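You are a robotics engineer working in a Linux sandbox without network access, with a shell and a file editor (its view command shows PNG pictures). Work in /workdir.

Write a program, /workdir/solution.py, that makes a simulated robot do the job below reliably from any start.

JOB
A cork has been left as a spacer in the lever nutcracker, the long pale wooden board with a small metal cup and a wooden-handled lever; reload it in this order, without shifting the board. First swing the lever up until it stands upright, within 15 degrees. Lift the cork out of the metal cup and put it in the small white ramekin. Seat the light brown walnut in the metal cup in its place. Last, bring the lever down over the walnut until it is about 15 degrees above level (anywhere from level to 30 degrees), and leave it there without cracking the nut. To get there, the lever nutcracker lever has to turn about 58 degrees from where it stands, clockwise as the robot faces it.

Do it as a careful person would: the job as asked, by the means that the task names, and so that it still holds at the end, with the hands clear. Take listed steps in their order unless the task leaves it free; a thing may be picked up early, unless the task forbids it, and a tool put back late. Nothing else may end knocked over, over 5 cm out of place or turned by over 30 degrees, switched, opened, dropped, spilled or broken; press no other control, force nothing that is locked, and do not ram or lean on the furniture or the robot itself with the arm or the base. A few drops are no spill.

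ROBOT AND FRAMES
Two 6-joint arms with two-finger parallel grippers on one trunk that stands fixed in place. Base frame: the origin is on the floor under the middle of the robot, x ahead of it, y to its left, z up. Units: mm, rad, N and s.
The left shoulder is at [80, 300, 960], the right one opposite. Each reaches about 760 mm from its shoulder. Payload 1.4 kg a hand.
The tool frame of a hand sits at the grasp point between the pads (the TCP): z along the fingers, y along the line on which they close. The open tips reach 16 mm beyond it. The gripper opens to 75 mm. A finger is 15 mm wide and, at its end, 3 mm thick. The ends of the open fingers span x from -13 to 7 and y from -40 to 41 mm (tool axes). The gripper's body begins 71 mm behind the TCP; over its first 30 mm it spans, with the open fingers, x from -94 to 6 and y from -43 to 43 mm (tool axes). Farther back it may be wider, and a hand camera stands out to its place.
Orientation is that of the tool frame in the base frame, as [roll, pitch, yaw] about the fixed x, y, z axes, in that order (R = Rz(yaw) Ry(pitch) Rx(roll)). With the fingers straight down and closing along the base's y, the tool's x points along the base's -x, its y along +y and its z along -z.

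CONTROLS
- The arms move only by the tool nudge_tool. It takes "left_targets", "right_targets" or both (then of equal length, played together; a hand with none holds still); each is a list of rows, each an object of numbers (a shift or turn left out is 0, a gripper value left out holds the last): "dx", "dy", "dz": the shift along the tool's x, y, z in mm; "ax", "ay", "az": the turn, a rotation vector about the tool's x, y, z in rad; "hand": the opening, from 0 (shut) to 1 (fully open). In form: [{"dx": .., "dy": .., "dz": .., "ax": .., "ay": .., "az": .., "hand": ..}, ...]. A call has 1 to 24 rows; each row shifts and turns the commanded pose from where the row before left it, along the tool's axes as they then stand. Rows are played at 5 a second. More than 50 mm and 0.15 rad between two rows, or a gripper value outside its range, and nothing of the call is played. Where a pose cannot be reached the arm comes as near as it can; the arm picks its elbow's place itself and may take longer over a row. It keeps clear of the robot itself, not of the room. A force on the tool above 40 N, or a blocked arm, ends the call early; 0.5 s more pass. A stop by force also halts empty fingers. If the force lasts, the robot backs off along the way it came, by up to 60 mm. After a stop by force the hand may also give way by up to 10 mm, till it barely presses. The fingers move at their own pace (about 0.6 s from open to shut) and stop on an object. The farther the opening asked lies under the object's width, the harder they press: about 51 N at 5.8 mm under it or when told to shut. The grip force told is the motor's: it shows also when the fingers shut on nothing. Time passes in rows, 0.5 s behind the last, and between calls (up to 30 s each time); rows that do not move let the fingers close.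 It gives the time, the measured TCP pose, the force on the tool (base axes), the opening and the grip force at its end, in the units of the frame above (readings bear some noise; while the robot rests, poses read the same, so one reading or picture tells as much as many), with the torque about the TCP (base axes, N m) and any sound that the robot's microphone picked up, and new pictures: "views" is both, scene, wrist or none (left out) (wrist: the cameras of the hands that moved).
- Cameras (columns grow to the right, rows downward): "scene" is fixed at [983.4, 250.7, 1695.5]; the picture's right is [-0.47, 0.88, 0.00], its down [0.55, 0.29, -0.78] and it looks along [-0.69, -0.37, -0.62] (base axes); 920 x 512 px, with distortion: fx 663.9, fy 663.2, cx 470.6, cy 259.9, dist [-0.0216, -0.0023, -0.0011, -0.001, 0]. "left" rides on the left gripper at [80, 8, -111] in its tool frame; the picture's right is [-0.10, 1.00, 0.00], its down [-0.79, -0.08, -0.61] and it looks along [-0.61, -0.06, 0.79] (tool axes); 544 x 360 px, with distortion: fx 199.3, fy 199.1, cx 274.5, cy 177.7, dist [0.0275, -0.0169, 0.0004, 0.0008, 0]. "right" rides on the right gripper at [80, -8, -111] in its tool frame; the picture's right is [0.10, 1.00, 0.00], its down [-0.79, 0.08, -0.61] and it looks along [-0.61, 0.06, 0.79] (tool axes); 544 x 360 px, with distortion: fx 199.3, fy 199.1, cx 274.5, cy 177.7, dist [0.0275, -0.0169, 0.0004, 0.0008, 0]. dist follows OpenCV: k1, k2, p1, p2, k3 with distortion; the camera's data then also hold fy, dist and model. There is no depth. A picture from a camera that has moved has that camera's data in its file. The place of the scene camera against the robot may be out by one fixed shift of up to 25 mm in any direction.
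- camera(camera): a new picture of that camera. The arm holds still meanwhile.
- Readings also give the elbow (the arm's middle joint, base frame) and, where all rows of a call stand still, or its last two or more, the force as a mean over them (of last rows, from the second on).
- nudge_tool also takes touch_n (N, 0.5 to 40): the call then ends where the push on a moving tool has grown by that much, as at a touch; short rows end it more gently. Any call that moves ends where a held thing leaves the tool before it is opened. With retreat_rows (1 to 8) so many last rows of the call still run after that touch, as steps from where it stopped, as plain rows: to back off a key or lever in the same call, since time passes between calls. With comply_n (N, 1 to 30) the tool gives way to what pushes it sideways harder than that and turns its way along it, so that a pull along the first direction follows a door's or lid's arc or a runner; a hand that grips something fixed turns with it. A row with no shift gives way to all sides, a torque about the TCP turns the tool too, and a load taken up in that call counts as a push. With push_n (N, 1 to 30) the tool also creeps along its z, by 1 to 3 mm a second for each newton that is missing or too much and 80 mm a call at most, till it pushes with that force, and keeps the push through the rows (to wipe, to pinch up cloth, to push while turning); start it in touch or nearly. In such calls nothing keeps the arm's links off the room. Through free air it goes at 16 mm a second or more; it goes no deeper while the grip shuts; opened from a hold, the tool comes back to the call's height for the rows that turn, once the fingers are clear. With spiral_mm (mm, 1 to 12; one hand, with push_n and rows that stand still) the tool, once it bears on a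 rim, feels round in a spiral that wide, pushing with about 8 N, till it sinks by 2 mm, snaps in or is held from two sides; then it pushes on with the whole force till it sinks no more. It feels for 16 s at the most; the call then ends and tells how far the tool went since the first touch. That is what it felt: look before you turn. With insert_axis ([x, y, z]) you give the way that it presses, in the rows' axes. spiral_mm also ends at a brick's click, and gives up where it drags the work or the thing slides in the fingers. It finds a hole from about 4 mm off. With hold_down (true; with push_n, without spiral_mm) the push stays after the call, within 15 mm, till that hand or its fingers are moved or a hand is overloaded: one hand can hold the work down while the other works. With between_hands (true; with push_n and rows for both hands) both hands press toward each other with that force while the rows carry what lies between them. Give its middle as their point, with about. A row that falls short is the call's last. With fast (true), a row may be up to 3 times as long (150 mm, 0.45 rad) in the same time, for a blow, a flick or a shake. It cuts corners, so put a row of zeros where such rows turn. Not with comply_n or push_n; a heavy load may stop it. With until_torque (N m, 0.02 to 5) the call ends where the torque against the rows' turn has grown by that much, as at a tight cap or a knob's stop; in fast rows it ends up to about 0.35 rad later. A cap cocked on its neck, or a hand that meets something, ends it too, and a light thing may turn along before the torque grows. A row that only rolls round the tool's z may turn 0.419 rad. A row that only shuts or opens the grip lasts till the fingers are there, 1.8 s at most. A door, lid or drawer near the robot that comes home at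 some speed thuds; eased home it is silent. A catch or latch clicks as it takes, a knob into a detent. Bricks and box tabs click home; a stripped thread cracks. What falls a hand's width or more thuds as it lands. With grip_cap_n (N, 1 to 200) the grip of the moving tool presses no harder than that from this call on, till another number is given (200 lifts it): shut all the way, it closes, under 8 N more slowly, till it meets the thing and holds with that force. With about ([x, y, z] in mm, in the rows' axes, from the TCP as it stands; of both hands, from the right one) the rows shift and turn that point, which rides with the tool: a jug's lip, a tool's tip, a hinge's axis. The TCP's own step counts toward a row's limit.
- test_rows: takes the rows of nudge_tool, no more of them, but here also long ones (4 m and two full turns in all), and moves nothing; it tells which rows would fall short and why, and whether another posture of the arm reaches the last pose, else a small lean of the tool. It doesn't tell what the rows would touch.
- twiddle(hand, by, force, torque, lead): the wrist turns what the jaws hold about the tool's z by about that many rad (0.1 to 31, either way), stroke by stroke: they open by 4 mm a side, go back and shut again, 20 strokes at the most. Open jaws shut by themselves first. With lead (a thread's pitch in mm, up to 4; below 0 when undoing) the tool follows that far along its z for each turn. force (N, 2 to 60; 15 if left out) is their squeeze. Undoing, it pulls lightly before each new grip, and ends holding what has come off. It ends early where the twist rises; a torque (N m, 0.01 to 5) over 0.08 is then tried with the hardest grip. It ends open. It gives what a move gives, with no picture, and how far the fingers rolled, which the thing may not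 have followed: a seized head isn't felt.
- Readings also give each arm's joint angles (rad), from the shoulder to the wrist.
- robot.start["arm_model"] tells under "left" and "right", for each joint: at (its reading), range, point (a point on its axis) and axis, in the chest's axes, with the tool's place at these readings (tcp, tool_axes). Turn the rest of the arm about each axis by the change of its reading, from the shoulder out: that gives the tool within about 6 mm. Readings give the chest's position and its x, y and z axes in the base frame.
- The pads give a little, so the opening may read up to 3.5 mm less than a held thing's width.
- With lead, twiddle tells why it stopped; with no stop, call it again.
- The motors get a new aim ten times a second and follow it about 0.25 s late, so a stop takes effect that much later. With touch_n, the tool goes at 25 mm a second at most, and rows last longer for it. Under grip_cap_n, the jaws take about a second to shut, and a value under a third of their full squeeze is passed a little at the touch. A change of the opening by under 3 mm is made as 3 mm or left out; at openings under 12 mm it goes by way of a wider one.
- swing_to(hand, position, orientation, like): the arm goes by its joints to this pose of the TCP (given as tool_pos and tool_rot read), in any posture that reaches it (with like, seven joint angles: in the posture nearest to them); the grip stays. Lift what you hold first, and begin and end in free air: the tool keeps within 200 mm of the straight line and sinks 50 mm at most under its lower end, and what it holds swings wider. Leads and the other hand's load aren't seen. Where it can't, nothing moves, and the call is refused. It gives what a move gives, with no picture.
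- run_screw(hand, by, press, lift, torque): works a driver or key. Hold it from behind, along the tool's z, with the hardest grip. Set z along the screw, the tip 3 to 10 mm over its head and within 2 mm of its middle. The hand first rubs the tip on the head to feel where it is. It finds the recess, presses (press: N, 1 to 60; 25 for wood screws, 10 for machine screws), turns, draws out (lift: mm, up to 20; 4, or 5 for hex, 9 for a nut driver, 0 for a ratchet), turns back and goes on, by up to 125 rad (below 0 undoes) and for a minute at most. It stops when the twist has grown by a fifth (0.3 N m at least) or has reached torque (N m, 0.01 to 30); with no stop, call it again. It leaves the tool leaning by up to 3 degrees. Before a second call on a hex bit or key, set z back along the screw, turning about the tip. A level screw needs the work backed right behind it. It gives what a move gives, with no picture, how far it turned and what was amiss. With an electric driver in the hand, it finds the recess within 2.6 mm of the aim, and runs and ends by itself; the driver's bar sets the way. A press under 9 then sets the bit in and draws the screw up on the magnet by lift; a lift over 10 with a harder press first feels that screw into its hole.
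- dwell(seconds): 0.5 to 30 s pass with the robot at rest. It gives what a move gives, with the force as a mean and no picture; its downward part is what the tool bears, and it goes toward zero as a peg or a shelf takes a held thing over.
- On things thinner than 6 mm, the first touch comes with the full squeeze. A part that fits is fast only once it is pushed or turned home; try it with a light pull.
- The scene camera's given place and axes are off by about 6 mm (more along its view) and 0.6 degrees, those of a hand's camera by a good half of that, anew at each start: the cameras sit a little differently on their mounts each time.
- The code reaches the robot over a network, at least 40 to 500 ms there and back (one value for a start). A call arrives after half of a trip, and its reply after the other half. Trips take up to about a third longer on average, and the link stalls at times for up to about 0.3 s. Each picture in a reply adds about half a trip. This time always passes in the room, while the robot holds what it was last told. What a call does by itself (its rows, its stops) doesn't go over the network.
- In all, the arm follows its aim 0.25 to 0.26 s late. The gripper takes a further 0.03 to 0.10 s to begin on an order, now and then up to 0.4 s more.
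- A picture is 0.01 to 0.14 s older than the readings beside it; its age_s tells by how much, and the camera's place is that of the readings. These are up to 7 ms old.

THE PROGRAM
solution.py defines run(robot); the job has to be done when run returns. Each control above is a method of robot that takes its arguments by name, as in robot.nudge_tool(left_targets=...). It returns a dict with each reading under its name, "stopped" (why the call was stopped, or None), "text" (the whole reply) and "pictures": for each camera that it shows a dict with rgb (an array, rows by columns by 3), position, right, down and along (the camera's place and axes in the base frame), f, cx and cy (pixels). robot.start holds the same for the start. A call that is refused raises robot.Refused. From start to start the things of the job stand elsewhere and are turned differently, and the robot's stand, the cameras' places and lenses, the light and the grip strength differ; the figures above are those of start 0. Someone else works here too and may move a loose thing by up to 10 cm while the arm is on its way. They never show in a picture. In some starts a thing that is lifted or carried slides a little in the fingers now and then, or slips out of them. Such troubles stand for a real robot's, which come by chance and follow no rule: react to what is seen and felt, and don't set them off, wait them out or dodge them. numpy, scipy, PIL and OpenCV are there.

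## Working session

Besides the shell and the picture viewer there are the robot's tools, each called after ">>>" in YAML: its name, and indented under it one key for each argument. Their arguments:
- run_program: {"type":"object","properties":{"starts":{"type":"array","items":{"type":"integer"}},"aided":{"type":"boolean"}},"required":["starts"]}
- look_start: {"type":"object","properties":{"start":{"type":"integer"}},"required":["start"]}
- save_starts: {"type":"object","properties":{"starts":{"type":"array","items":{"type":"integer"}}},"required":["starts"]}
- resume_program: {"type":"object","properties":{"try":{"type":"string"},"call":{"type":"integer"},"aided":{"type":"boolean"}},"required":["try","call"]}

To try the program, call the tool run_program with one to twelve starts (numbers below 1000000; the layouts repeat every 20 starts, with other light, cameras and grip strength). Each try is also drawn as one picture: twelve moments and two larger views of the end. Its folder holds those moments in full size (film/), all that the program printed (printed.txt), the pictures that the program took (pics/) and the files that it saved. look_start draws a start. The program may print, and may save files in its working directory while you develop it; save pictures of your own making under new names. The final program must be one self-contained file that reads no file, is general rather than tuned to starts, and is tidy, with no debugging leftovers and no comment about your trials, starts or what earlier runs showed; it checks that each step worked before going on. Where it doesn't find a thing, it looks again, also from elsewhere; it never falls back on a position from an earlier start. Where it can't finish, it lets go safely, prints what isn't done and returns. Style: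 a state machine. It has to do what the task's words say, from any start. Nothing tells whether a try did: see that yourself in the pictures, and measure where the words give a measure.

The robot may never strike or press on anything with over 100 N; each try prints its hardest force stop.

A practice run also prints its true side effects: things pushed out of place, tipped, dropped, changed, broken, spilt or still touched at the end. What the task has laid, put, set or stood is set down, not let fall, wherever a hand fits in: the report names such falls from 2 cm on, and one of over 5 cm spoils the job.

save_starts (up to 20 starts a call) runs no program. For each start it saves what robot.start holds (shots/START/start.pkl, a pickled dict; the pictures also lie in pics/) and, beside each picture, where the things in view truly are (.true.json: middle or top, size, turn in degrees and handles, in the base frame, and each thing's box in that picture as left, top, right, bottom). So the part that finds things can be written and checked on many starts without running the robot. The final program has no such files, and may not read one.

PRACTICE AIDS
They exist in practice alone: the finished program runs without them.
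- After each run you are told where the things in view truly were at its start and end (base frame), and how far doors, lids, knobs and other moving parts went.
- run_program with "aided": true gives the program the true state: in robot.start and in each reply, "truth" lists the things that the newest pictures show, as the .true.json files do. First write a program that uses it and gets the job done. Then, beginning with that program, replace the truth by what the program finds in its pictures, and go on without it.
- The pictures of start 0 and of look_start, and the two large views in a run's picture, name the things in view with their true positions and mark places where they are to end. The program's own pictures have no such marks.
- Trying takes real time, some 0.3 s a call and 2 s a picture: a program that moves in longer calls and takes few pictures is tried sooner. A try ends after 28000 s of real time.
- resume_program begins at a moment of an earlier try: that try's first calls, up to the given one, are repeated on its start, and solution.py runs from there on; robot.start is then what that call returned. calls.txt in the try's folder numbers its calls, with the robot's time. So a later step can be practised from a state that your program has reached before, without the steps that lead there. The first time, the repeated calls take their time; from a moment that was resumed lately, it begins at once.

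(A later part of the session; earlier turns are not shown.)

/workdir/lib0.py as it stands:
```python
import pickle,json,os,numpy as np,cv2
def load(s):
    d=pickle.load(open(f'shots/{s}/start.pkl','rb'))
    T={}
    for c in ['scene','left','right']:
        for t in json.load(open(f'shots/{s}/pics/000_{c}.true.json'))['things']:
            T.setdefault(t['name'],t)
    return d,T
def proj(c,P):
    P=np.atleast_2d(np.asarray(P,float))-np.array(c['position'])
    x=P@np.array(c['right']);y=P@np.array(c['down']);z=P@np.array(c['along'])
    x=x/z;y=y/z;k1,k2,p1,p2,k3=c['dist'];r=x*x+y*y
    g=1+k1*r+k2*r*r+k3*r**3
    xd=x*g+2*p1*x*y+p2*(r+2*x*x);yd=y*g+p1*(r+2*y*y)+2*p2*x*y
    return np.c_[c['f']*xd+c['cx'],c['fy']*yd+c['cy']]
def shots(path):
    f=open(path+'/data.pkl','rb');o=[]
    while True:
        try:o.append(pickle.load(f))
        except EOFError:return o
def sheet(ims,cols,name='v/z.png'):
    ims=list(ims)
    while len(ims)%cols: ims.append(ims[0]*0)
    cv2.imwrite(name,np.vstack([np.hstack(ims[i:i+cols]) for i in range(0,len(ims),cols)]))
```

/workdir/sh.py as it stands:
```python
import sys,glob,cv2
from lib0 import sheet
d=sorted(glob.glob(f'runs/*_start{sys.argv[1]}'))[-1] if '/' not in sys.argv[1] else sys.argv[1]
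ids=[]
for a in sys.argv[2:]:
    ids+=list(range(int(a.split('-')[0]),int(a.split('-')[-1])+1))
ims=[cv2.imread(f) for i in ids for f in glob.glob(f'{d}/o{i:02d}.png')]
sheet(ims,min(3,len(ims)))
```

>>> run_program:
  starts: [34,35,36,38,39,28]
  aided: true

```text
start 34: the program ran to its end; ended at 387 s after 216 calls; force stops 0; side effects: none; picture: runs/014_start34/film.png
truly, at the start (base frame, mm): lever nutcracker lever middle [510.0, 86.0, 1046.0], turned to -30.0 degrees (shut -95.0, open 6.0); bottle cork middle [510.0, -8.0, 955.0], turned 90.0 degrees; ramekin middle [545.0, 375.0, 933.0], turned 92.0 degrees; walnut middle [378.0, -133.0, 924.0], turned 92.0 degrees; nutcracker cup top [510.0, -8.0, 935.0], turned -180.0 degrees; lime middle [470.0, -300.0, 933.0], turned 90.0 degrees; lever nutcracker middle [510.0, 72.0, 945.0], turned -180.0 degrees; kitchen scale tare button middle [634.0, 395.0, 929.0], slid to -0.0 (shut 0.0, open 2.0); bench cloth middle [448.0, 622.0, 911.0], its own corners [[557.0, 529.0, 911.0], [542.0, 726.0, 911.0], [344.0, 712.0, 911.0], [359.0, 515.0, 911.0]], 100% lying open; top baking drawer middle [537.0, 450.0, 781.0], slid to 0.0 (shut 0.0, open 430.0); coffee mill drawer middle [728.0, 230.0, 950.0], turned -90.0 degrees; juice glass middle [640.0, -310.0, 953.0], turned 90.0 degrees; kitchen scale middle [720.0, 450.0, 919.0], turned -90.0 degrees
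truly, at the end (base frame, mm): lever nutcracker lever middle [510.0, 100.0, 1013.0], turned to -16.4 degrees (shut -95.0, open 6.0); bottle cork middle [551.0, 375.0, 934.0], turned 180.0 degrees; ramekin middle [545.0, 375.0, 933.0], turned 92.0 degrees; walnut middle [513.0, -8.0, 948.0], turned 144.0 degrees; nutcracker cup top [510.0, -8.0, 935.0], turned -180.0 degrees; lime middle [470.0, -300.0, 933.0], turned 90.0 degrees; lever nutcracker middle [510.0, 73.0, 945.0], turned -180.0 degrees; juice glass middle [640.0, -310.0, 953.0], turned 90.0 degrees; hand coffee mill crank middle [751.0, 160.0, 1108.0], turned to -0.0 degrees (shut 0.0, open 360.0); kitchen scale tare button middle [634.0, 395.0, 929.0], slid to -0.0 (shut 0.0, open 2.0); coffee mill drawer middle [728.0, 230.0, 950.0], turned -90.0 degrees; hand coffee mill middle [750.0, 230.0, 995.0], turned -90.0 degrees
truly, parts that move: lever nutcracker lever turns from -95 (shut) to 6 (open) degrees: -30 at the start, -94.4 to -16.4 on the way, -16.4 at the end; kitchen scale tare button slides from 0 (shut) to 2 (open) mm: -0 at the start, -0 to -0 on the way, -0 at the end; top baking drawer slides from 0 (shut) to 430 (open) mm: 0 at the start, 0 to 0 on the way, 0 at the end; hand coffee mill crank turns from 0 (shut) to 360 (open) degrees: -0 at the start, -0 to -0 on the way, -0 at the end; third baking drawer slides from 0 (shut) to 430 (open) mm: 0 at the start, 0 to 0 on the way, 0 at the end; stand mixer beater turns from 0 (shut) to 180 (open) degrees: 0 at the start, 0 to 0 on the way, 0 at the end; bowl cupboard left door turns from 0 (shut) to 95 (open) degrees: 0 at the start, 0 to 0 on the way, 0 at the end

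start 35: the program ran to its end; ended at 1146 s after 212 calls; force stops 0; side effects: none; picture: runs/014_start35/film.png
truly, at the start (base frame, mm): lever nutcracker lever middle [560.0, 54.0, 1046.0], turned to -30.0 degrees (shut -95.0, open 6.0); bottle cork middle [560.0, -40.0, 955.0], turned 90.0 degrees; ramekin middle [581.0, 257.0, 933.0], turned -81.0 degrees; walnut middle [510.0, -240.0, 924.0], turned -13.0 degrees; nutcracker cup top [560.0, -40.0, 935.0], turned 180.0 degrees; lime middle [520.0, -332.0, 933.0], turned 90.0 degrees; lever nutcracker middle [560.0, 40.0, 945.0], turned 180.0 degrees; top baking drawer middle [587.0, 550.0, 781.0], slid to 0.0 (shut 0.0, open 430.0); juice glass middle [690.0, -342.0, 953.0], turned 90.0 degrees; bowl cupboard right door middle [390.0, -399.0, 511.0], turned to 0.0 degrees (shut 0.0, open 95.0); kitchen scale tare button middle [684.0, 495.0, 929.0], slid to -0.0 (shut 0.0, open 2.0); third baking drawer middle [586.0, 550.0, 636.0], slid to 0.0 (shut 0.0, open 430.0)
truly, at the end (base frame, mm): lever nutcracker lever middle [560.0, 54.0, 1046.0], turned to -30.0 degrees (shut -95.0, open 6.0); bottle cork middle [560.0, -40.0, 955.0], turned 90.0 degrees; ramekin middle [581.0, 257.0, 933.0], turned -81.0 degrees; walnut middle [510.0, -240.0, 924.0], turned -13.0 degrees; nutcracker cup top [560.0, -40.0, 935.0], turned 180.0 degrees; lime middle [520.0, -332.0, 933.0], turned 90.0 degrees; juice glass middle [690.0, -342.0, 953.0], turned 90.0 degrees; kitchen scale tare button middle [684.0, 495.0, 929.0], slid to -0.0 (shut 0.0, open 2.0)
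truly, parts that move: lever nutcracker lever turns from -95 (shut) to 6 (open) degrees: -30 at the start, -30 to -30 on the way, -30 at the end; top baking drawer slides from 0 (shut) to 430 (open) mm: 0 at the start, 0 to 0 on the way, 0 at the end; bowl cupboard right door turns from 0 (shut) to 95 (open) degrees: 0 at the start, 0 to 0 on the way, 0 at the end; kitchen scale tare button slides from 0 (shut) to 2 (open) mm: -0 at the start, -0 to -0 on the way, -0 at the end; third baking drawer slides from 0 (shut) to 430 (open) mm: 0 at the start, 0 to 0 on the way, 0 at the end; hand coffee mill crank turns from 0 (shut) to 360 (open) degrees: -0 at the start, -0 to -0 on the way, -0 at the end
SURVEY: could not find the walnut
SURVEY: could not find the walnut
SURVEY: could not find the walnut
SURVEY: could not find the walnut
SURVEY: could not find the walnut
SURVEY: could not find the walnut
SURVEY: could not find the walnut
SURVEY: could not find the walnut
SURVEY: could not find the walnut
SURVEY: could not find the walnut
SURVEY: could not find the walnut
Could not finish. Not done, or not seen to be done: the cork in the ramekin; the walnut in the cup; the lever down over the walnut.

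start 36: the program ran to its end; ended at 489 s after 231 calls; force stops 0; side effects: none; picture: runs/014_start36/film.png
truly, at the start (base frame, mm): lever nutcracker lever middle [560.0, 86.0, 1046.0], turned to -30.0 degrees (shut -95.0, open 6.0); bottle cork middle [560.0, -8.0, 955.0], turned 90.0 degrees; ramekin middle [550.0, 307.0, 933.0], turned -15.0 degrees; walnut middle [449.0, -19.0, 924.0], turned 25.0 degrees; nutcracker cup top [560.0, -8.0, 935.0], turned -180.0 degrees; lime middle [520.0, -300.0, 933.0], turned 90.0 degrees; top baking drawer middle [587.0, 450.0, 781.0], slid to 0.0 (shut 0.0, open 430.0); lever nutcracker middle [560.0, 72.0, 945.0], turned -180.0 degrees; bench cloth middle [498.0, 622.0, 911.0], its own corners [[607.0, 529.0, 911.0], [592.0, 726.0, 911.0], [394.0, 712.0, 911.0], [409.0, 515.0, 911.0]], 100% lying open; juice glass middle [690.0, -310.0, 953.0], turned 90.0 degrees; kitchen scale tare button middle [684.0, 395.0, 929.0], slid to -0.0 (shut 0.0, open 2.0); third baking drawer middle [586.0, 450.0, 636.0], slid to 0.0 (shut 0.0, open 430.0); medium mixing bowl middle [552.0, -327.0, 557.0], turned -94.0 degrees; bowl cupboard right door middle [390.0, -499.0, 511.0], turned to 0.0 degrees (shut 0.0, open 95.0); bowl cupboard left door middle [390.0, -101.0, 511.0], turned to 0.0 degrees (shut 0.0, open 95.0)
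truly, at the end (base frame, mm): lever nutcracker lever middle [560.0, 100.0, 1015.0], turned to -17.3 degrees (shut -95.0, open 6.0); bottle cork middle [558.0, 308.0, 934.0], turned 171.0 degrees; ramekin middle [550.0, 307.0, 933.0], turned -15.0 degrees; walnut middle [562.0, -10.0, 949.0], turned 126.0 degrees; nutcracker cup top [560.0, -8.0, 935.0], turned -180.0 degrees; lime middle [520.0, -300.0, 933.0], turned 90.0 degrees; lever nutcracker middle [560.0, 72.0, 945.0], turned -180.0 degrees; juice glass middle [690.0, -310.0, 953.0], turned 90.0 degrees
truly, parts that move: lever nutcracker lever turns from -95 (shut) to 6 (open) degrees: -30 at the start, -94.8 to -17.3 on the way, -17.3 at the end; top baking drawer slides from 0 (shut) to 430 (open) mm: 0 at the start, 0 to 0 on the way, 0 at the end; kitchen scale tare button slides from 0 (shut) to 2 (open) mm: -0 at the start, -0 to -0 on the way, -0 at the end; third baking drawer slides from 0 (shut) to 430 (open) mm: 0 at the start, 0 to 0 on the way, 0 at the end; bowl cupboard right door turns from 0 (shut) to 95 (open) degrees: 0 at the start, 0 to 0 on the way, 0 at the end; bowl cupboard left door turns from 0 (shut) to 95 (open) degrees: 0 at the start, 0 to 0 on the way, 0 at the end; hand coffee mill crank turns from 0 (shut) to 360 (open) degrees: -0 at the start, -0 to -0 on the way, -0 at the end; lever orange press lever turns from -80 (shut) to 16 (open) degrees: -80 at the start, -80 to -80 on the way, -80 at the end

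start 38: the program ran to its end; ended at 380 s after 209 calls; force stops 0; side effects: none; picture: runs/014_start38/film.png
truly, at the start (base frame, mm): lever nutcracker lever middle [510.0, -21.0, 1046.0], turned to -29.9 degrees (shut -95.0, open 6.0); bottle cork middle [510.0, -115.0, 955.0], turned 90.0 degrees; ramekin middle [590.0, 190.0, 933.0], turned 154.0 degrees; walnut middle [413.0, -54.0, 924.0], turned 66.0 degrees; nutcracker cup top [510.0, -115.0, 935.0], turned 180.0 degrees; lime middle [470.0, -407.0, 933.0], turned 90.0 degrees; kitchen scale tare button middle [634.0, 445.0, 929.0], slid to -0.0 (shut 0.0, open 2.0); top baking drawer middle [537.0, 500.0, 781.0], slid to 0.0 (shut 0.0, open 430.0); juice glass middle [640.0, -417.0, 953.0], turned 90.0 degrees; bench cloth middle [448.0, 672.0, 911.0], its own corners [[557.0, 579.0, 911.0], [542.0, 776.0, 911.0], [344.0, 762.0, 911.0], [359.0, 565.0, 911.0]], 100% lying open; lever nutcracker middle [510.0, -35.0, 945.0], turned 180.0 degrees; coffee mill drawer middle [728.0, 280.0, 950.0], turned -90.0 degrees
truly, at the end (base frame, mm): lever nutcracker lever middle [510.0, -6.0, 1013.0], turned to -16.3 degrees (shut -95.0, open 6.0); bottle cork middle [602.0, 190.0, 934.0], turned 150.0 degrees; ramekin middle [590.0, 190.0, 933.0], turned 154.0 degrees; walnut middle [512.0, -115.0, 949.0], turned 119.0 degrees; nutcracker cup top [510.0, -115.0, 935.0], turned -180.0 degrees; lime middle [470.0, -407.0, 933.0], turned 90.0 degrees; lever nutcracker middle [510.0, -35.0, 945.0], turned -180.0 degrees; hand coffee mill crank middle [751.0, 210.0, 1108.0], turned to -0.0 degrees (shut 0.0, open 360.0); juice glass middle [640.0, -417.0, 953.0], turned 90.0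 degrees; kitchen scale tare button middle [634.0, 445.0, 929.0], slid to -0.0 (shut 0.0, open 2.0); coffee mill drawer middle [728.0, 280.0, 950.0], turned -90.0 degrees; hand coffee mill middle [750.0, 280.0, 995.0], turned -90.0 degrees
truly, parts that move: lever nutcracker lever turns from -95 (shut) to 6 (open) degrees: -29.9 at the start, -94.1 to -16.3 on the way, -16.3 at the end; kitchen scale tare button slides from 0 (shut) to 2 (open) mm: -0 at the start, -0 to -0 on the way, -0 at the end; top baking drawer slides from 0 (shut) to 430 (open) mm: 0 at the start, 0 to 0 on the way, 0 at the end; hand coffee mill crank turns from 0 (shut) to 360 (open) degrees: -0 at the start, -0 to -0 on the way, -0 at the end; lever orange press lever turns from -80 (shut) to 16 (open) degrees: -80 at the start, -80 to -80 on the way, -80 at the end; bowl cupboard left door turns from 0 (shut) to 95 (open) degrees: 0 at the start, 0 to 0 on the way, 0 at the end

start 39: the program ran to its end; ended at 534 s after 254 calls; force stops 0; side effects: none; picture: runs/014_start39/film.png
truly, at the start (base frame, mm): lever nutcracker lever middle [560.0, 130.0, 1046.0], turned to -29.9 degrees (shut -95.0, open 6.0); bottle cork middle [560.0, 36.0, 955.0], turned 90.0 degrees; ramekin middle [410.0, 258.0, 933.0], turned 130.0 degrees; walnut middle [388.0, -160.0, 924.0], turned 94.0 degrees; nutcracker cup top [560.0, 36.0, 935.0], turned 180.0 degrees; lime middle [520.0, -256.0, 933.0], turned 90.0 degrees; lever nutcracker middle [560.0, 116.0, 945.0], turned 180.0 degrees; bowl cupboard right door middle [390.0, -299.0, 511.0], turned to 0.0 degrees (shut 0.0, open 95.0); juice glass middle [690.0, -266.0, 953.0], turned 90.0 degrees; top baking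 drawer middle [587.0, 650.0, 781.0], slid to 0.0 (shut 0.0, open 430.0)
truly, at the end (base frame, mm): lever nutcracker lever middle [560.0, 144.0, 1016.0], turned to -17.6 degrees (shut -95.0, open 6.0); bottle cork middle [415.0, 257.0, 934.0], turned 172.0 degrees; ramekin middle [410.0, 258.0, 933.0], turned 130.0 degrees; walnut middle [559.0, 37.0, 949.0], turned 130.0 degrees; nutcracker cup top [560.0, 36.0, 935.0], turned 180.0 degrees; lime middle [520.0, -256.0, 933.0], turned 90.0 degrees; lever nutcracker middle [560.0, 116.0, 945.0], turned 180.0 degrees; juice glass middle [690.0, -266.0, 953.0], turned 90.0 degrees
truly, parts that move: lever nutcracker lever turns from -95 (shut) to 6 (open) degrees: -29.9 at the start, -94.2 to -17.6 on the way, -17.6 at the end; bowl cupboard right door turns from 0 (shut) to 95 (open) degrees: 0 at the start, 0 to 0 on the way, 0 at the end; top baking drawer slides from 0 (shut) to 430 (open) mm: 0 at the start, 0 to 0 on the way, 0 at the end; hand coffee mill crank turns from 0 (shut) to 360 (open) degrees: -0 at the start, -0 to -0 on the way, -0 at the end; kitchen scale tare button slides from 0 (shut) to 2 (open) mm: -0 at the start, -0 to -0 on the way, -0 at the end; lever orange press lever turns from -80 (shut) to 16 (open) degrees: -80 at the start, -80 to -80 on the way, -80 at the end
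PICK: no hand can bring the cork to its place
PICK: no hand can bring the cork to its place
PICK: the nutcracker is not where it was

start 28: the program ran to its end; ended at 843 s after 435 calls; force stops 0; side effects: none; picture: runs/014_start28/film.png
truly, at the start (base frame, mm): lever nutcracker lever middle [560.0, -97.0, 1046.0], turned to -29.9 degrees (shut -95.0, open 6.0); bottle cork middle [560.0, -191.0, 955.0], turned 90.0 degrees; ramekin middle [551.0, 138.0, 933.0], turned -38.0 degrees; walnut middle [579.0, -290.0, 924.0], turned 91.0 degrees; nutcracker cup top [560.0, -191.0, 935.0], turned 180.0 degrees; lime middle [520.0, -483.0, 933.0], turned 90.0 degrees; lever nutcracker middle [560.0, -111.0, 945.0], turned 180.0 degrees; top baking drawer middle [587.0, 450.0, 781.0], slid to 0.0 (shut 0.0, open 430.0); bench cloth middle [498.0, 622.0, 911.0], its own corners [[607.0, 529.0, 911.0], [592.0, 726.0, 911.0], [394.0, 712.0, 911.0], [409.0, 515.0, 911.0]], 100% lying open; kitchen scale tare button middle [684.0, 395.0, 929.0], slid to -0.0 (shut 0.0, open 2.0); third baking drawer middle [586.0, 450.0, 636.0], slid to 0.0 (shut 0.0, open 430.0); medium mixing bowl middle [552.0, -327.0, 557.0], turned -94.0 degrees; bowl cupboard right door middle [390.0, -499.0, 511.0], turned to 0.0 degrees (shut 0.0, open 95.0); bowl cupboard left door middle [390.0, -101.0, 511.0], turned to 0.0 degrees (shut 0.0, open 95.0); juice glass middle [690.0, -493.0, 953.0], turned 90.0 degrees
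truly, at the end (base frame, mm): lever nutcracker lever middle [560.0, -82.0, 1010.0], turned to -15.2 degrees (shut -95.0, open 6.0); bottle cork middle [555.0, 147.0, 934.0], turned 161.0 degrees; ramekin middle [549.0, 139.0, 933.0], turned -39.0 degrees; walnut middle [564.0, -191.0, 949.0], turned 100.0 degrees; nutcracker cup top [561.0, -191.0, 935.0], turned -180.0 degrees; lever nutcracker middle [561.0, -111.0, 945.0], turned -180.0 degrees; lime middle [520.0, -483.0, 933.0], turned 90.0 degrees
truly, parts that move: lever nutcracker lever turns from -95 (shut) to 6 (open) degrees: -29.9 at the start, -94.5 to -15.2 on the way, -15.2 at the end; top baking drawer slides from 0 (shut) to 430 (open) mm: 0 at the start, 0 to 0 on the way, 0 at the end; kitchen scale tare button slides from 0 (shut) to 2 (open) mm: -0 at the start, -0 to -0 on the way, -0 at the end; third baking drawer slides from 0 (shut) to 430 (open) mm: 0 at the start, 0 to 0 on the way, 0 at the end; bowl cupboard right door turns from 0 (shut) to 95 (open) degrees: 0 at the start, 0 to 0 on the way, 0 at the end; bowl cupboard left door turns from 0 (shut) to 95 (open) degrees: 0 at the start, 0 to 0 on the way, 0 at the end; hand coffee mill crank turns from 0 (shut) to 360 (open) degrees: -0 at the start, -0 to -0 on the way, -0 at the end; lever orange press lever turns from -80 (shut) to 16 (open) degrees: -80 at the start, -80 to -80 on the way, -80 at the end
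PUT: there is no clear way for the right arm
PUT: there is no clear way for the right arm
PUT: there is no clear way for the right arm
PUT: there is no clear way for the right arm
```

```bash
cd /workdir && awk '{print}' v/c2.txt | grep -E "[0-9]{2}\.[0-9] " ; ./lg 35 | head -50 | cut -c1-200; echo; ./lg 39 | sed -n '/===== PICK/,/===== PUT/p' | cut -c1-170 | head -120
```

```text
012_start3 t117 l PICK1          counter True ev 0.39 brown 0.94 [125.1 -77.3 -35.2]
012_start8 t204 r PUT2           counter True ev 0.70 brown 1.00 [-11.4 -14.9   0.5]
n 50 ok 50.0 ev min/med 0.38705373569435236 0.6799265883109957 rms [ 17.8  11.3   5.0]
[0] ===== PREPARE
[22] mount [-2.8  1.9  3.7]
[22] mount [ 6.  -0.2  3.4]
[22] ===== SURVEY
[34]     .. ramekin counter [583.1 249.2 930.9] 0.87
[34]     .. ramekin counter [583.2 249.2 931. ] 0.87
[34]     .. ramekin counter [583.  249.2 931. ] 0.87
[34] match ramekin [583.2 249.2 931. ] 0.87
[34]     .. walnut counter [ 512.6 -244.   921.6] 0.82
[34]     .. brown 0.47
[34]     .. walnut counter [ 512.6 -243.9  921.6] 0.82
[34]     .. brown 0.47
[34]     .. walnut counter [ 682.5 -264.5  921.6] 0.46
[34]     .. walnut counter [ 512.6 -244.   921.6] 0.82
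[34]     .. brown 0.75
[34]     .. walnut counter [ 499.7 -340.1  922.1] 0.21
[34]     .. walnut counter [ 512.6 -243.9  921.6] 0.82
[34]     .. brown 0.75
[34]     .. walnut counter [ 512.6 -243.9  921.6] 0.82
[34]     .. brown 0.22
[34]     .. walnut counter [ 512.6 -243.9  921.6] 0.82
[34]     .. brown 0.22
[34]     .. walnut counter [712.3 430.1 922.1] 0.23
[34]     .. walnut counter [ 578.5 -315.5  922.2] 0.56
[34]     .. walnut counter [ 640.2 -147.9  922.2] 0.14
[34]     .. walnut counter [ 684.1 -137.9  921.9] 0.56
[34]     .. walnut counter [ 682.9 -264.5  921.6] 0.44
[34]     .. walnut counter [ 683.9 -137.8  921.9] 0.56
[34]     .. walnut board [594.3 -43.  944.4] 0.12
[34] match walnut None 0.00
[34]   o05 ERR pivot [ 2.3 -5.3 -3. ] lever 0.10 cork [ 5.7 -5.6 -2.9] ramekin [ 1.6 -7.  -2. ] yaw 0.15 clutter [ 532. -346.  927.]r18 [ 2.6 -1.5  3.5 -2.6 -2.4  0.5] [-0.9  1.4 -4.4  3.   0.2 -0.7]
[52] board right 0.88 104 [-5.8  0.8 -6.4] [-0.4  0.2 -0.3] lever 31.24
[52]   o06 ERR pivot [ 2.3 -5.3 -3. ] lever 0.10 cork [ 5.7 -5.6 -2.9] ramekin [ 1.6 -7.  -2. ]
[52]     .. walnut counter [625.8  -9.2 921.6] 0.06
[52]     .. walnut counter [ 685.3 -263.7  920.9] 0.38
[52]     .. walnut counter [ 683.3 -137.2  921.3] 0.46
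[52]     .. walnut counter [ 512.5 -243.1  921. ] 0.84
[52]     .. brown 0.54
[52]     .. walnut counter [ 512.5 -243.1  921. ] 0.84
[52]     .. brown 0.54
[52]     .. walnut counter [ 676.6 -242.5  921.4] 0.13
[52]     .. walnut counter [ 512.5 -243.1  921. ] 0.84
[52]     .. brown 0.75
[52]     .. walnut counter [ 512.5 -243.1  921. ] 0.84
[52]     .. brown 0.75
[52]     .. walnut counter [ 684.9 -263.6  921. ] 0.39
[52]     .. walnut counter [ 512.5 -243.1  921. ] 0.84
[52]     .. brown 0.19
[52]     .. walnut counter [ 512.5 -243.1  921. ] 0.84
[52]     .. brown 0.19

[123] ===== PICK
[123] pick cork [ 4.9 -1.2] [10.3 -3.1] [ 4.7 -3.4]
[136] board left 1.00 35 [ 8.8 -2.6  8.3] [-2.8  0.6  3. ] lever 93.22
[136]     .. cork cup [567.1  37.7 955. ] 0.56
[136]     .. brown 1.00
[136] match cork [567.1  37.7 955. ] 0.56
[136]   o16 ERR pivot [ 6.1  2.1 -0.1] lever -0.58 cork [6.9 1.6 0.2] ramekin [11.9  1.7  1. ] walnut [ 6.7  3.7 -0.8]
[148] board left 1.00 36 [-1.6  0.2  0.2] [-0.1 -0.1  0.1] lever 93.28
[148]     .. cork cup [566.5  38.  955.2] 0.50
[148]     .. brown 0.96
[148] match cork [566.5  38.  955.2] 0.50
[148]     .. cork counter [689.2 -47.  919.9] 0.65
[148]     .. brown 0.98
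[148]     .. cork board [530.5  50.9 942.5] 0.58
[148]     .. cork counter [688.  -48.5 920. ] 0.72
[148]     .. brown 0.95
[148] match cork [688.  -48.5 920. ] 0.72
[148]   o17 ERR pivot [ 6.1  2.1 -0.1] lever -0.58 cork [129.2 -86.6 -35.3] ramekin [11.9  1.7  1. ] walnut [ 6.7  3.7 -0.8]
[148] ===== PICK
[148] pick cork [ -inf -20.4] [  4.3 -14.9] [ -inf -24.4]
[148] SETBACK no hand can bring the cork to its place
[148] ===== RECOVER
[148] ===== SURVEY
[162]     .. ramekin counter [419.9 259.4 932.7] 0.90
[162]     .. ramekin counter [419.9 259.4 932.7] 0.90
[162]     .. ramekin counter [688.7 -56.8 931.5] 0.16
[162] match ramekin [419.9 259.4 932.7] 0.90
[162]     .. walnut counter [ 401.6 -156.   921.7] 0.88
[162]     .. brown 1.00
[162]     .. walnut board [602.5 -10.5 922.8] 0.79
[162]     .. walnut board [602.5 -10.5 922.8] 0.79
[162] match walnut [ 401.6 -156.   921.7] 0.88
[162]   o22 ERR pivot [10.5  5.  -0.9] lever 0.08 cork [10.5  4.1 -0.9] ramekin [10.   1.5  0. ] walnut [13.9  4.2 -2.7] yaw 0.37 clutter [ 537.8 -245.2  929.1]r30 [ 1.6 
[162] ===== PICK
[162] pick cork [10.5 -1. ] [10.5 -4.3] [ 7.9 -4.5]
[180] board left 1.00 41 [19.5  1.4 -5.4] [-4.1  1.5  1.2] lever 93.73
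[180]     .. cork cup [568.2  30.4 953.9] 0.34
[180]     .. brown 0.99
[180] match cork [568.2  30.4 953.9] 0.34
[180]     .. cork counter [696.7 -53.6 919.2] 0.66
[180]     .. brown 1.00
[180]     .. cork counter [694.9 -52.2 919.4] 0.71
[180]     .. brown 0.99
[180]     .. cork counter [695.1 -52.6 919.4] 0.52
[180] match cork [694.9 -52.2 919.4] 0.71
[180]   o23 ERR pivot [10.5  5.  -0.9] lever 0.08 cork [136.7 -91.1 -35.8] ramekin [10.   1.5  0. ] walnut [13.9  4.2 -2.7]
[180] ===== PICK
[180] pick cork [ -inf -30.8] [  4.4 -14.3] [ -inf -36.9]
[180] SETBACK no hand can bring the cork to its place
[180] ===== RECOVER
[180] ===== SURVEY
[195]     .. ramekin counter [419.9 259.7 932.2] 0.88
[195]     .. ramekin counter [419.8 259.7 932.2] 0.89
[195]     .. ramekin counter [702.4 -67.1 930.5] 0.07
[195] match ramekin [419.8 259.7 932.2] 0.89
[195]     .. walnut counter [ 402.5 -155.7  921.3] 0.87
[195]     .. brown 1.00
[195]     .. walnut counter [635.6  -6.7 922.8] -0.01
[195]     .. walnut board [603.4  -9.7 922.2] 0.80
[195] match walnut [ 402.5 -155.7  921.3] 0.87
[195]   o28 ERR pivot [ 9.9  5.6 -1.6] lever 0.33 cork [10.1  4.7 -1.6] ramekin [ 8.6  1.8 -0.4] walnut [13.6  4.3 -3. ] yaw 0.54 clutter [ 537.7 -244.   928.4]r29 [ 1.7 
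[195] ===== PICK
[195] pick cork [10.4 -1. ] [10.1 -4.6] [ 7.  -4.8]
[210] board left -0.09 49 [ 3.9  0.1 -1.2] [-0.9  0.2 -0.2] lever 93.79
[210] board left 0.50 49 [ 8.7 -0.   9. ] [-0.8  0.2  1.2] lever 93.72
[210]   o29 ERR pivot [ 9.9  5.6 -1.6] lever 0.33 cork [10.1  4.7 -1.6] ramekin [ 8.6  1.8 -0.4] walnut [13.6  4.3 -3. ]
[210] SETBACK the nutcracker is not where it was
[210] ===== RECOVER
[210] ===== SURVEY
[223]     .. ramekin counter [421.3 260.7 932.6] 0.89
[223]     .. ramekin counter [421.2 260.8 932.6] 0.91
[223]     .. ramekin counter [689.2 -52.5 931.4] 0.17
[223] match ramekin [421.2 260.8 932.6] 0.91
[223]     .. walnut counter [ 405.  -154.5  921.6] 0.87
[223]     .. brown 1.00
[223]     .. walnut counter [637.3  -1.6 923.2] -0.00
[223]     .. walnut counter [637.6  -1.9 923.1] -0.02
[223] match walnut [ 405.  -154.5  921.6] 0.87
[223]   o34 ERR pivot [12.7  5.8 -1. ] lever 0.19 cork [12.6  4.5 -0.8] ramekin [11.5  1.7 -0. ] walnut [16.6  4.2 -2.7] yaw 0.53 clutter [ 537.1 -237.   929. ]r25 [ 1.6 
[223] ===== PICK
[223] pick cork [ 2.6 -1.6] [10.5 -4.5] [ 3.1 -4.9]
[241] board left -0.09 32 [ 2.4  2.2 -3.3] [-1.   0.4  0.8] lever 93.70
[241] board left 1.00 33 [16.6  2.4  1.2] [-3.5  2.3  1.8] lever 93.88
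[241]     .. cork cup [572.5  42.4 954.1] 0.76
[241]     .. brown 1.00
[241] match cork [572.5  42.4 954.1] 0.76
[241]   o35 ERR pivot [12.7  5.8 -1. ] lever 0.19 cork [12.9  4.7 -0.7] ramekin [11.5  1.7 -0. ] walnut [16.6  4.2 -2.7]
[253] board left 1.00 29 [-4.   1.3  3.6] [-0.2  0.3  0.5] lever 93.73
[253]     .. cork cup [572.4  43.5 954.3] 0.70
[253]     .. brown 0.97
[253] match cork [572.4  43.5 954.3] 0.70
[253]   o36 ERR pivot [12.7  5.8 -1. ] lever 0.19 cork [12.7  5.2 -0.3] ramekin [11.5  1.7 -0. ] walnut [16.6  4.2 -2.7]
[270] at left [-0.1 -0.1  1. ] pinch [572.5  41.1 969.5] w 32.00 [3.8, -1.6, -1.2] cork=[560.0, 36.0, 955.0]/0 walnut=[388.0, -160.0, 924.0]/22
[274] gripped left [-0.  -0.1  3.2] pinch [572.7  41.  971.6] w 21.10 [0.0, 0.7, -0.7] cork=[559.0, 36.0, 955.0]/2 walnut=[388.0, -160.0, 924.0]/22
[278] ===== PUT
[324] ===== PICK
[324] pick walnut [14.6 15.6] [ 9.9 -7.2] [12.5  6. ]
[331] board left 0.00 0 [0.8 0.7 1.5] [-0.3 -0.4  0.4] lever 93.79
[331]     .. walnut counter [ 389.  -159.9  923.7] 0.89
[331]     .. brown 1.00
[331] match walnut [ 389.  -159.9  923.7] 0.89
[331]   o44 ERR pivot [12.7  5.8 -1. ] lever 0.19 ramekin [12.9  3.7  0.3] walnut [ 0.8  0.3 -0.2] cork [ 7.9  4.7 -1. ]
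[331] ===== PICK
[331] pick walnut [14.6 15.6] [ 9.6 -7.2] [12.4  5.8]
[336] board left 0.00 0 [0.4 0.5 1.2] [-0.2 -0.3  0.2] lever 93.79
[336]     .. walnut counter [ 390.7 -159.   923.7] 0.90
[336]     .. brown 1.00
[336] match walnut [ 390.7 -159.   923.7] 0.90
[336]   o45 ERR pivot [12.7  5.8 -1. ] lever 0.19 ramekin [12.9  3.7  0.3] walnut [ 2.4  1.  -0.2] cork [ 7.9  4.7 -1. ]
[347] board left 0.00 0 [0.2 0.4 1.2] [-0.3 -0.3  0.1] lever 93.79
[347]     .. walnut counter [ 393.2 -158.1  923.7] 0.90
[347]     .. brown 1.00
[347] match walnut [ 393.2 -158.1  923.7] 0.90
[347]   o46 ERR pivot [12.7  5.8 -1. ] lever 0.19 ramekin [12.9  3.7  0.3] walnut [ 4.8  1.9 -0.1] cork [ 7.9  4.7 -1. ]
[366] at left [-0.3 -1.1  6. ] pinch [ 392.6 -159.2  930.8] w 53.00 [-2.9, 2.9, 5.5] cork=[415.0, 257.0, 934.0]/0 walnut=[388.0, -160.0, 924.0]/22
[370] gripped left [0.9 1.4 1.7] pinch [ 393.7 -156.7  926.5] w 29.90 [0.7, 0.0, 5.6] cork=[415.0, 257.0, 934.0]/0 walnut=[387.0, -159.0, 924.0]/21
[375] ===== PUT
```

```bash
cd /workdir && ./lgs 28 | sed -n '/===== PICK/,$p' | grep -v "board \(left\|right\)" | cut -c1-170 | head -70; python sh.py 35 1-6
```

```text
[133] ===== PICK
[133] pick cork [-inf  0.8] [ 7.2 -2.8] [-inf -2.7]
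[144] match cork [ 556.  -189.   952.1] 0.64
[144]   o16 ERR pivot [ 0.9 -2.  -2.5] lever -0.88 cork [-0.6 -0.2 -3.1] ramekin [ 1.3 -3.3 -2.2] walnut [ 0.5 -2.9 -2.1]
[148] match cork [ 561.1 -190.5  952.3] 0.63
[148]   o17 ERR pivot [ 0.9 -2.  -2.5] lever -0.88 cork [-0.2  0.9 -2.8] ramekin [ 1.3 -3.3 -2.2] walnut [ 0.5 -2.9 -2.1]
[163] at right [ 0.2 -0.1  0.1] pinch [ 561.  -190.2  966.4] w 31.40 [-1.3, -2.0, -1.0] cork=[561.0, -191.0, 955.0]/0 walnut=[579.0, -290.0, 924.0]/22
[166] gripped right [0.4 0.1 0.1] pinch [ 561.2 -190.   966.4] w 21.10 [1.2, 1.3, 1.4] cork=[561.0, -191.0, 955.0]/0 walnut=[579.0, -290.0, 924.0]/22
[170] ===== PUT
[170] put -8.12 -6.44
[176] match ramekin [549.1 137.6 932. ] 0.84
[176]   o20 ERR pivot [ 0.9 -2.  -2.5] lever -0.88 ramekin [-2.6 -1.5 -0.7] walnut [ 0.5 -2.9 -2.1] load [-0.1 -2.8 -0.1]
[187] match ramekin [548.6 137.6 933. ] 0.76
[187]   o21 ERR pivot [ 0.9 -2.  -2.5] lever -0.88 ramekin [-2.7 -1.   0.3] walnut [ 0.5 -2.9 -2.1] load [-0.3 -2.2  0. ]
[187] correction [-0.  -0.  -4.8] [ 8.7 -0.2 11.4] [-0. -0.  1.]
[209] down right [1.7 0.9 4.4] pinch [558.2 144.8 947.7] w 20.80 [1.6, 1.7, 3.7] cork=[556.0, 145.0, 935.0]/4 walnut=[579.0, -290.0, 924.0]/22
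[212] released right [2.3 0.4 4.6] pinch [558.8 144.1 947.9] w 28.80 [2.3, 2.1, 3.2] cork=[555.0, 147.0, 934.0]/0 walnut=[579.0, -290.0, 924.0]/22
[229] match ramekin [549.7 136.9 931.8] 0.84
[229]   o24 ERR pivot [ 0.9 -2.  -2.5] lever -0.88 ramekin [ 0.7 -2.1 -1.3] walnut [ 0.5 -2.9 -2.1]
[229] mouth 0.74 257.05 14.85
[229] ===== PICK
[229] pick walnut [-inf  6.2] [-inf 12.6] [-inf  7.4]
[238] match walnut [ 575.  -295.6  921.6] 0.60
[238] match walnut None 0.00
[238]   o25 ERR pivot [ 0.9 -2.  -2.5] lever -0.88 ramekin [ 0.7 -2.1 -1.3] walnut [-0.7 -4.2 -3. ] cork [ -5.3 -10.1  -2.5]
[250] match walnut [ 572.2 -298.2  921.4] 0.51
[250] match walnut None 0.00
[250]   o26 ERR pivot [ 0.9 -2.  -2.5] lever -0.88 ramekin [ 0.7 -2.1 -1.3] walnut [-4.  -6.7 -3.2] cork [ -5.3 -10.1  -2.5]
[263] at right [-0.5  0.  -1.4] pinch [ 574.4 -296.7  920.7] w 52.80 [0.6, -0.1, 1.0] cork=[555.0, 147.0, 934.0]/0 walnut=[579.0, -290.0, 924.0]/22
[267] gripped right [-0.4  0.3 -1.4] pinch [ 574.5 -296.4  920.8] w 28.50 [-3.8, -0.2, 0.3] cork=[555.0, 147.0, 934.0]/0 walnut=[576.0, -286.0, 924.0]/24
[271] ===== PUT
[271] put 11.99 -inf
[271] SETBACK there is no clear way for the right arm
[271] ===== RECOVER
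[283]   o29 ERR pivot [ 0.9 -2.  -2.5] lever -0.88 ramekin [ 0.7 -2.1 -1.3] cork [ -5.3 -10.1  -2.5] load [-9.4 -4.9  0.2]
[293]   o30 ERR pivot [ 0.9 -2.  -2.5] lever -0.88 ramekin [ 0.7 -2.1 -1.3] cork [ -5.3 -10.1  -2.5] load [-11.3  -6.3   2.2]
[293] correction [-0. -0. -1.] [-2.7  1.7  7.5] [-0.2 -0.  -1. ]
[310] down right [ 4.4 -0.1  5.2] pinch [ 546.2 -310.1  927.6] w 28.50 [-0.9, -0.3, 4.4] cork=[555.0, 147.0, 934.0]/0 walnut=[559.0, -302.0, 924.0]/29
[313] released right [ 2.2 -0.2 -0.8] pinch [ 543.9 -310.2  921.5] w 49.30 [-3.0, 0.0, 4.8] cork=[555.0, 147.0, 934.0]/0 walnut=[557.0, -302.0, 924.0]/22
[326] ===== SURVEY
[338] match ramekin [553.6 135.9 930. ] 0.93
[338] match walnut [ 559.9 -305.5  921.3] 0.85
[338]   o37 ERR pivot [ 4.4 -2.2 -2.8] lever -0.32 ramekin [ 4.6 -3.4 -3. ] walnut [ 3.4 -3.7 -2.8] yaw 0.42 clutter [ 525.7 -479.2  927.2]r30 [-1.2  0.2 -0.2 -1.   2.3  
[338] mouth 0.61 471.74 6.97
[338] ===== PICK
[338] pick walnut [-inf 12.9] [-inf 12.5] [-inf 14.6]
[362] match walnut [ 558.6 -305.9  921.3] 0.75
[362]   o38 ERR pivot [ 4.4 -2.2 -2.8] lever -0.32 ramekin [ 4.6 -3.4 -3. ] walnut [ 2.3 -3.5 -3.1] cork [ -1.4 -11.4  -2.8]
[369] match walnut [ 558.1 -306.5  921.4] 0.57
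[369] match walnut None 0.00
[369]   o39 ERR pivot [ 4.4 -2.2 -2.8] lever -0.32 ramekin [ 4.6 -3.4 -3. ] walnut [ 1.6 -4.3 -3. ] cork [ -1.4 -11.4  -2.8]
[383] at right [-0.2  0.1  0.6] pinch [ 558.4 -306.1  923.5] w 52.50 [0.9, 0.2, 1.5] cork=[555.0, 147.0, 934.0]/0 walnut=[557.0, -302.0, 924.0]/22
[387] gripped right [-0.3 -0.3 -0.9] pinch [ 558.3 -306.6  922. ] w 30.10 [0.8, -0.1, 2.0] cork=[555.0, 147.0, 934.0]/0 walnut=[556.0, -300.0, 924.0]/22
[391] ===== PUT
[391] put 12.04 -inf
[391] SETBACK there is no clear way for the right arm
[391] ===== RECOVER
[399]   o42 ERR pivot [ 4.4 -2.2 -2.8] lever -0.32 ramekin [ 4.6 -3.4 -3. ] cork [ -1.4 -11.4  -2.8] load [-1.4 -3.4  2.4]
[410]   o43 ERR pivot [ 4.4 -2.2 -2.8] lever -0.32 ramekin [ 4.6 -3.4 -3. ] cork [ -1.4 -11.4  -2.8] load [-1.3 -4.2  2.6]
[410] correction [-0.  -0.   2.4] [-1.4  0.1  9.9] [-0.6 -0.  -0.8]
[427] down right [0.6 0.3 4.3] pinch [ 525.8 -329.7  929.7] w 30.10 [4.5, -0.8, 8.2] cork=[555.0, 147.0, 934.0]/0 walnut=[527.0, -327.0, 924.0]/40
[430] released right [ 0.2  0.5 -2.1] pinch [ 525.3 -329.5  923.3] w 49.00 [2.9, -1.5, 5.8] cork=[555.0, 147.0, 934.0]/0 walnut=[528.0, -326.0, 923.0]/43
[436] ===== SURVEY
[448] match ramekin [554.2 135.9 930.3] 0.92
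[448] match walnut [ 530.2 -327.1  921.8] 0.97
[448]   o50 ERR pivot [ 4.8 -2.1 -2.7] lever -0.32 ramekin [ 5.3 -3.2 -2.7] walnut [ 2.5 -1.4 -1.2] yaw 0.37 clutter [ 525.5 -478.6  927.3]r31 [-1.2  0.6 -1.  -0.6  2.4  
[448] mouth 0.61 474.60 6.07
[448] ===== PICK
[448] pick walnut [-inf 15.1] [-inf  9.3] [-inf 11.9]
[470] match walnut [ 531.6 -328.3  921.6] 0.89
```

View /workdir/v/z.png

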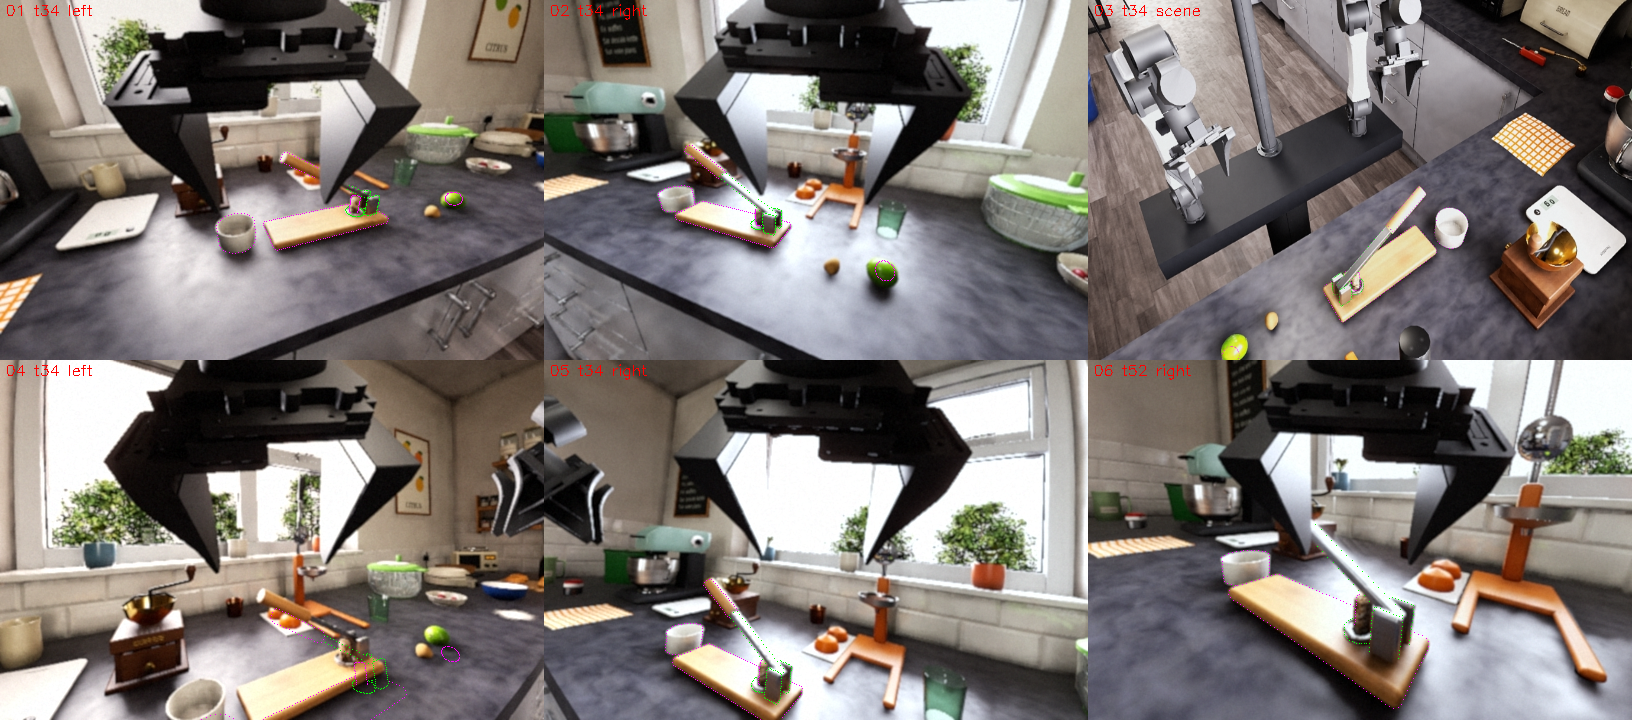

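```bash
cd /workdir && ./lg 39 | grep -E "o05|o22|o28|o34|mount" | cut -c1-330; python sh.py 39 16 17 23 29 35 21
```

```text
[26] mount [ 2.6  3.2 -1.6]
[26] mount [ 1.5 -0.5 -0.1]
[40]   o05 ERR pivot [ 6.1  2.1 -0.1] lever -0.41 cork [ 7.3  1.7 -0.1] ramekin [11.9  1.7  1. ] walnut [ 6.7  3.7 -0.8] yaw -0.84 clutter [ 525.9 -241.9  929.9]r25 [ 0.8  2.7 -2.1  4.1 -5.2 -3.2] [ 2.8  1.  -0.5 -0.7 -3.  -2.4]
[162]   o22 ERR pivot [10.5  5.  -0.9] lever 0.08 cork [10.5  4.1 -0.9] ramekin [10.   1.5  0. ] walnut [13.9  4.2 -2.7] yaw 0.37 clutter [ 537.8 -245.2  929.1]r30 [ 1.6  1.8 -2.9  3.  -5.2 -0.7] [ 0.7  2.  -2.   0.2 -0.9 -4.7]
[195]   o28 ERR pivot [ 9.9  5.6 -1.6] lever 0.33 cork [10.1  4.7 -1.6] ramekin [ 8.6  1.8 -0.4] walnut [13.6  4.3 -3. ] yaw 0.54 clutter [ 537.7 -244.   928.4]r29 [ 1.7  1.8 -2.6  2.5 -5.4 -1.1] [ 0.9  2.1 -2.2  0.1 -1.1 -4.7]
[223]   o34 ERR pivot [12.7  5.8 -1. ] lever 0.19 cork [12.6  4.5 -0.8] ramekin [11.5  1.7 -0. ] walnut [16.6  4.2 -2.7] yaw 0.53 clutter [ 537.1 -237.   929. ]r25 [ 1.6  2.  -2.9  3.  -5.7 -0.7] [ 1.1  2.3 -2.3 -0.  -1.2 -4.6]
```

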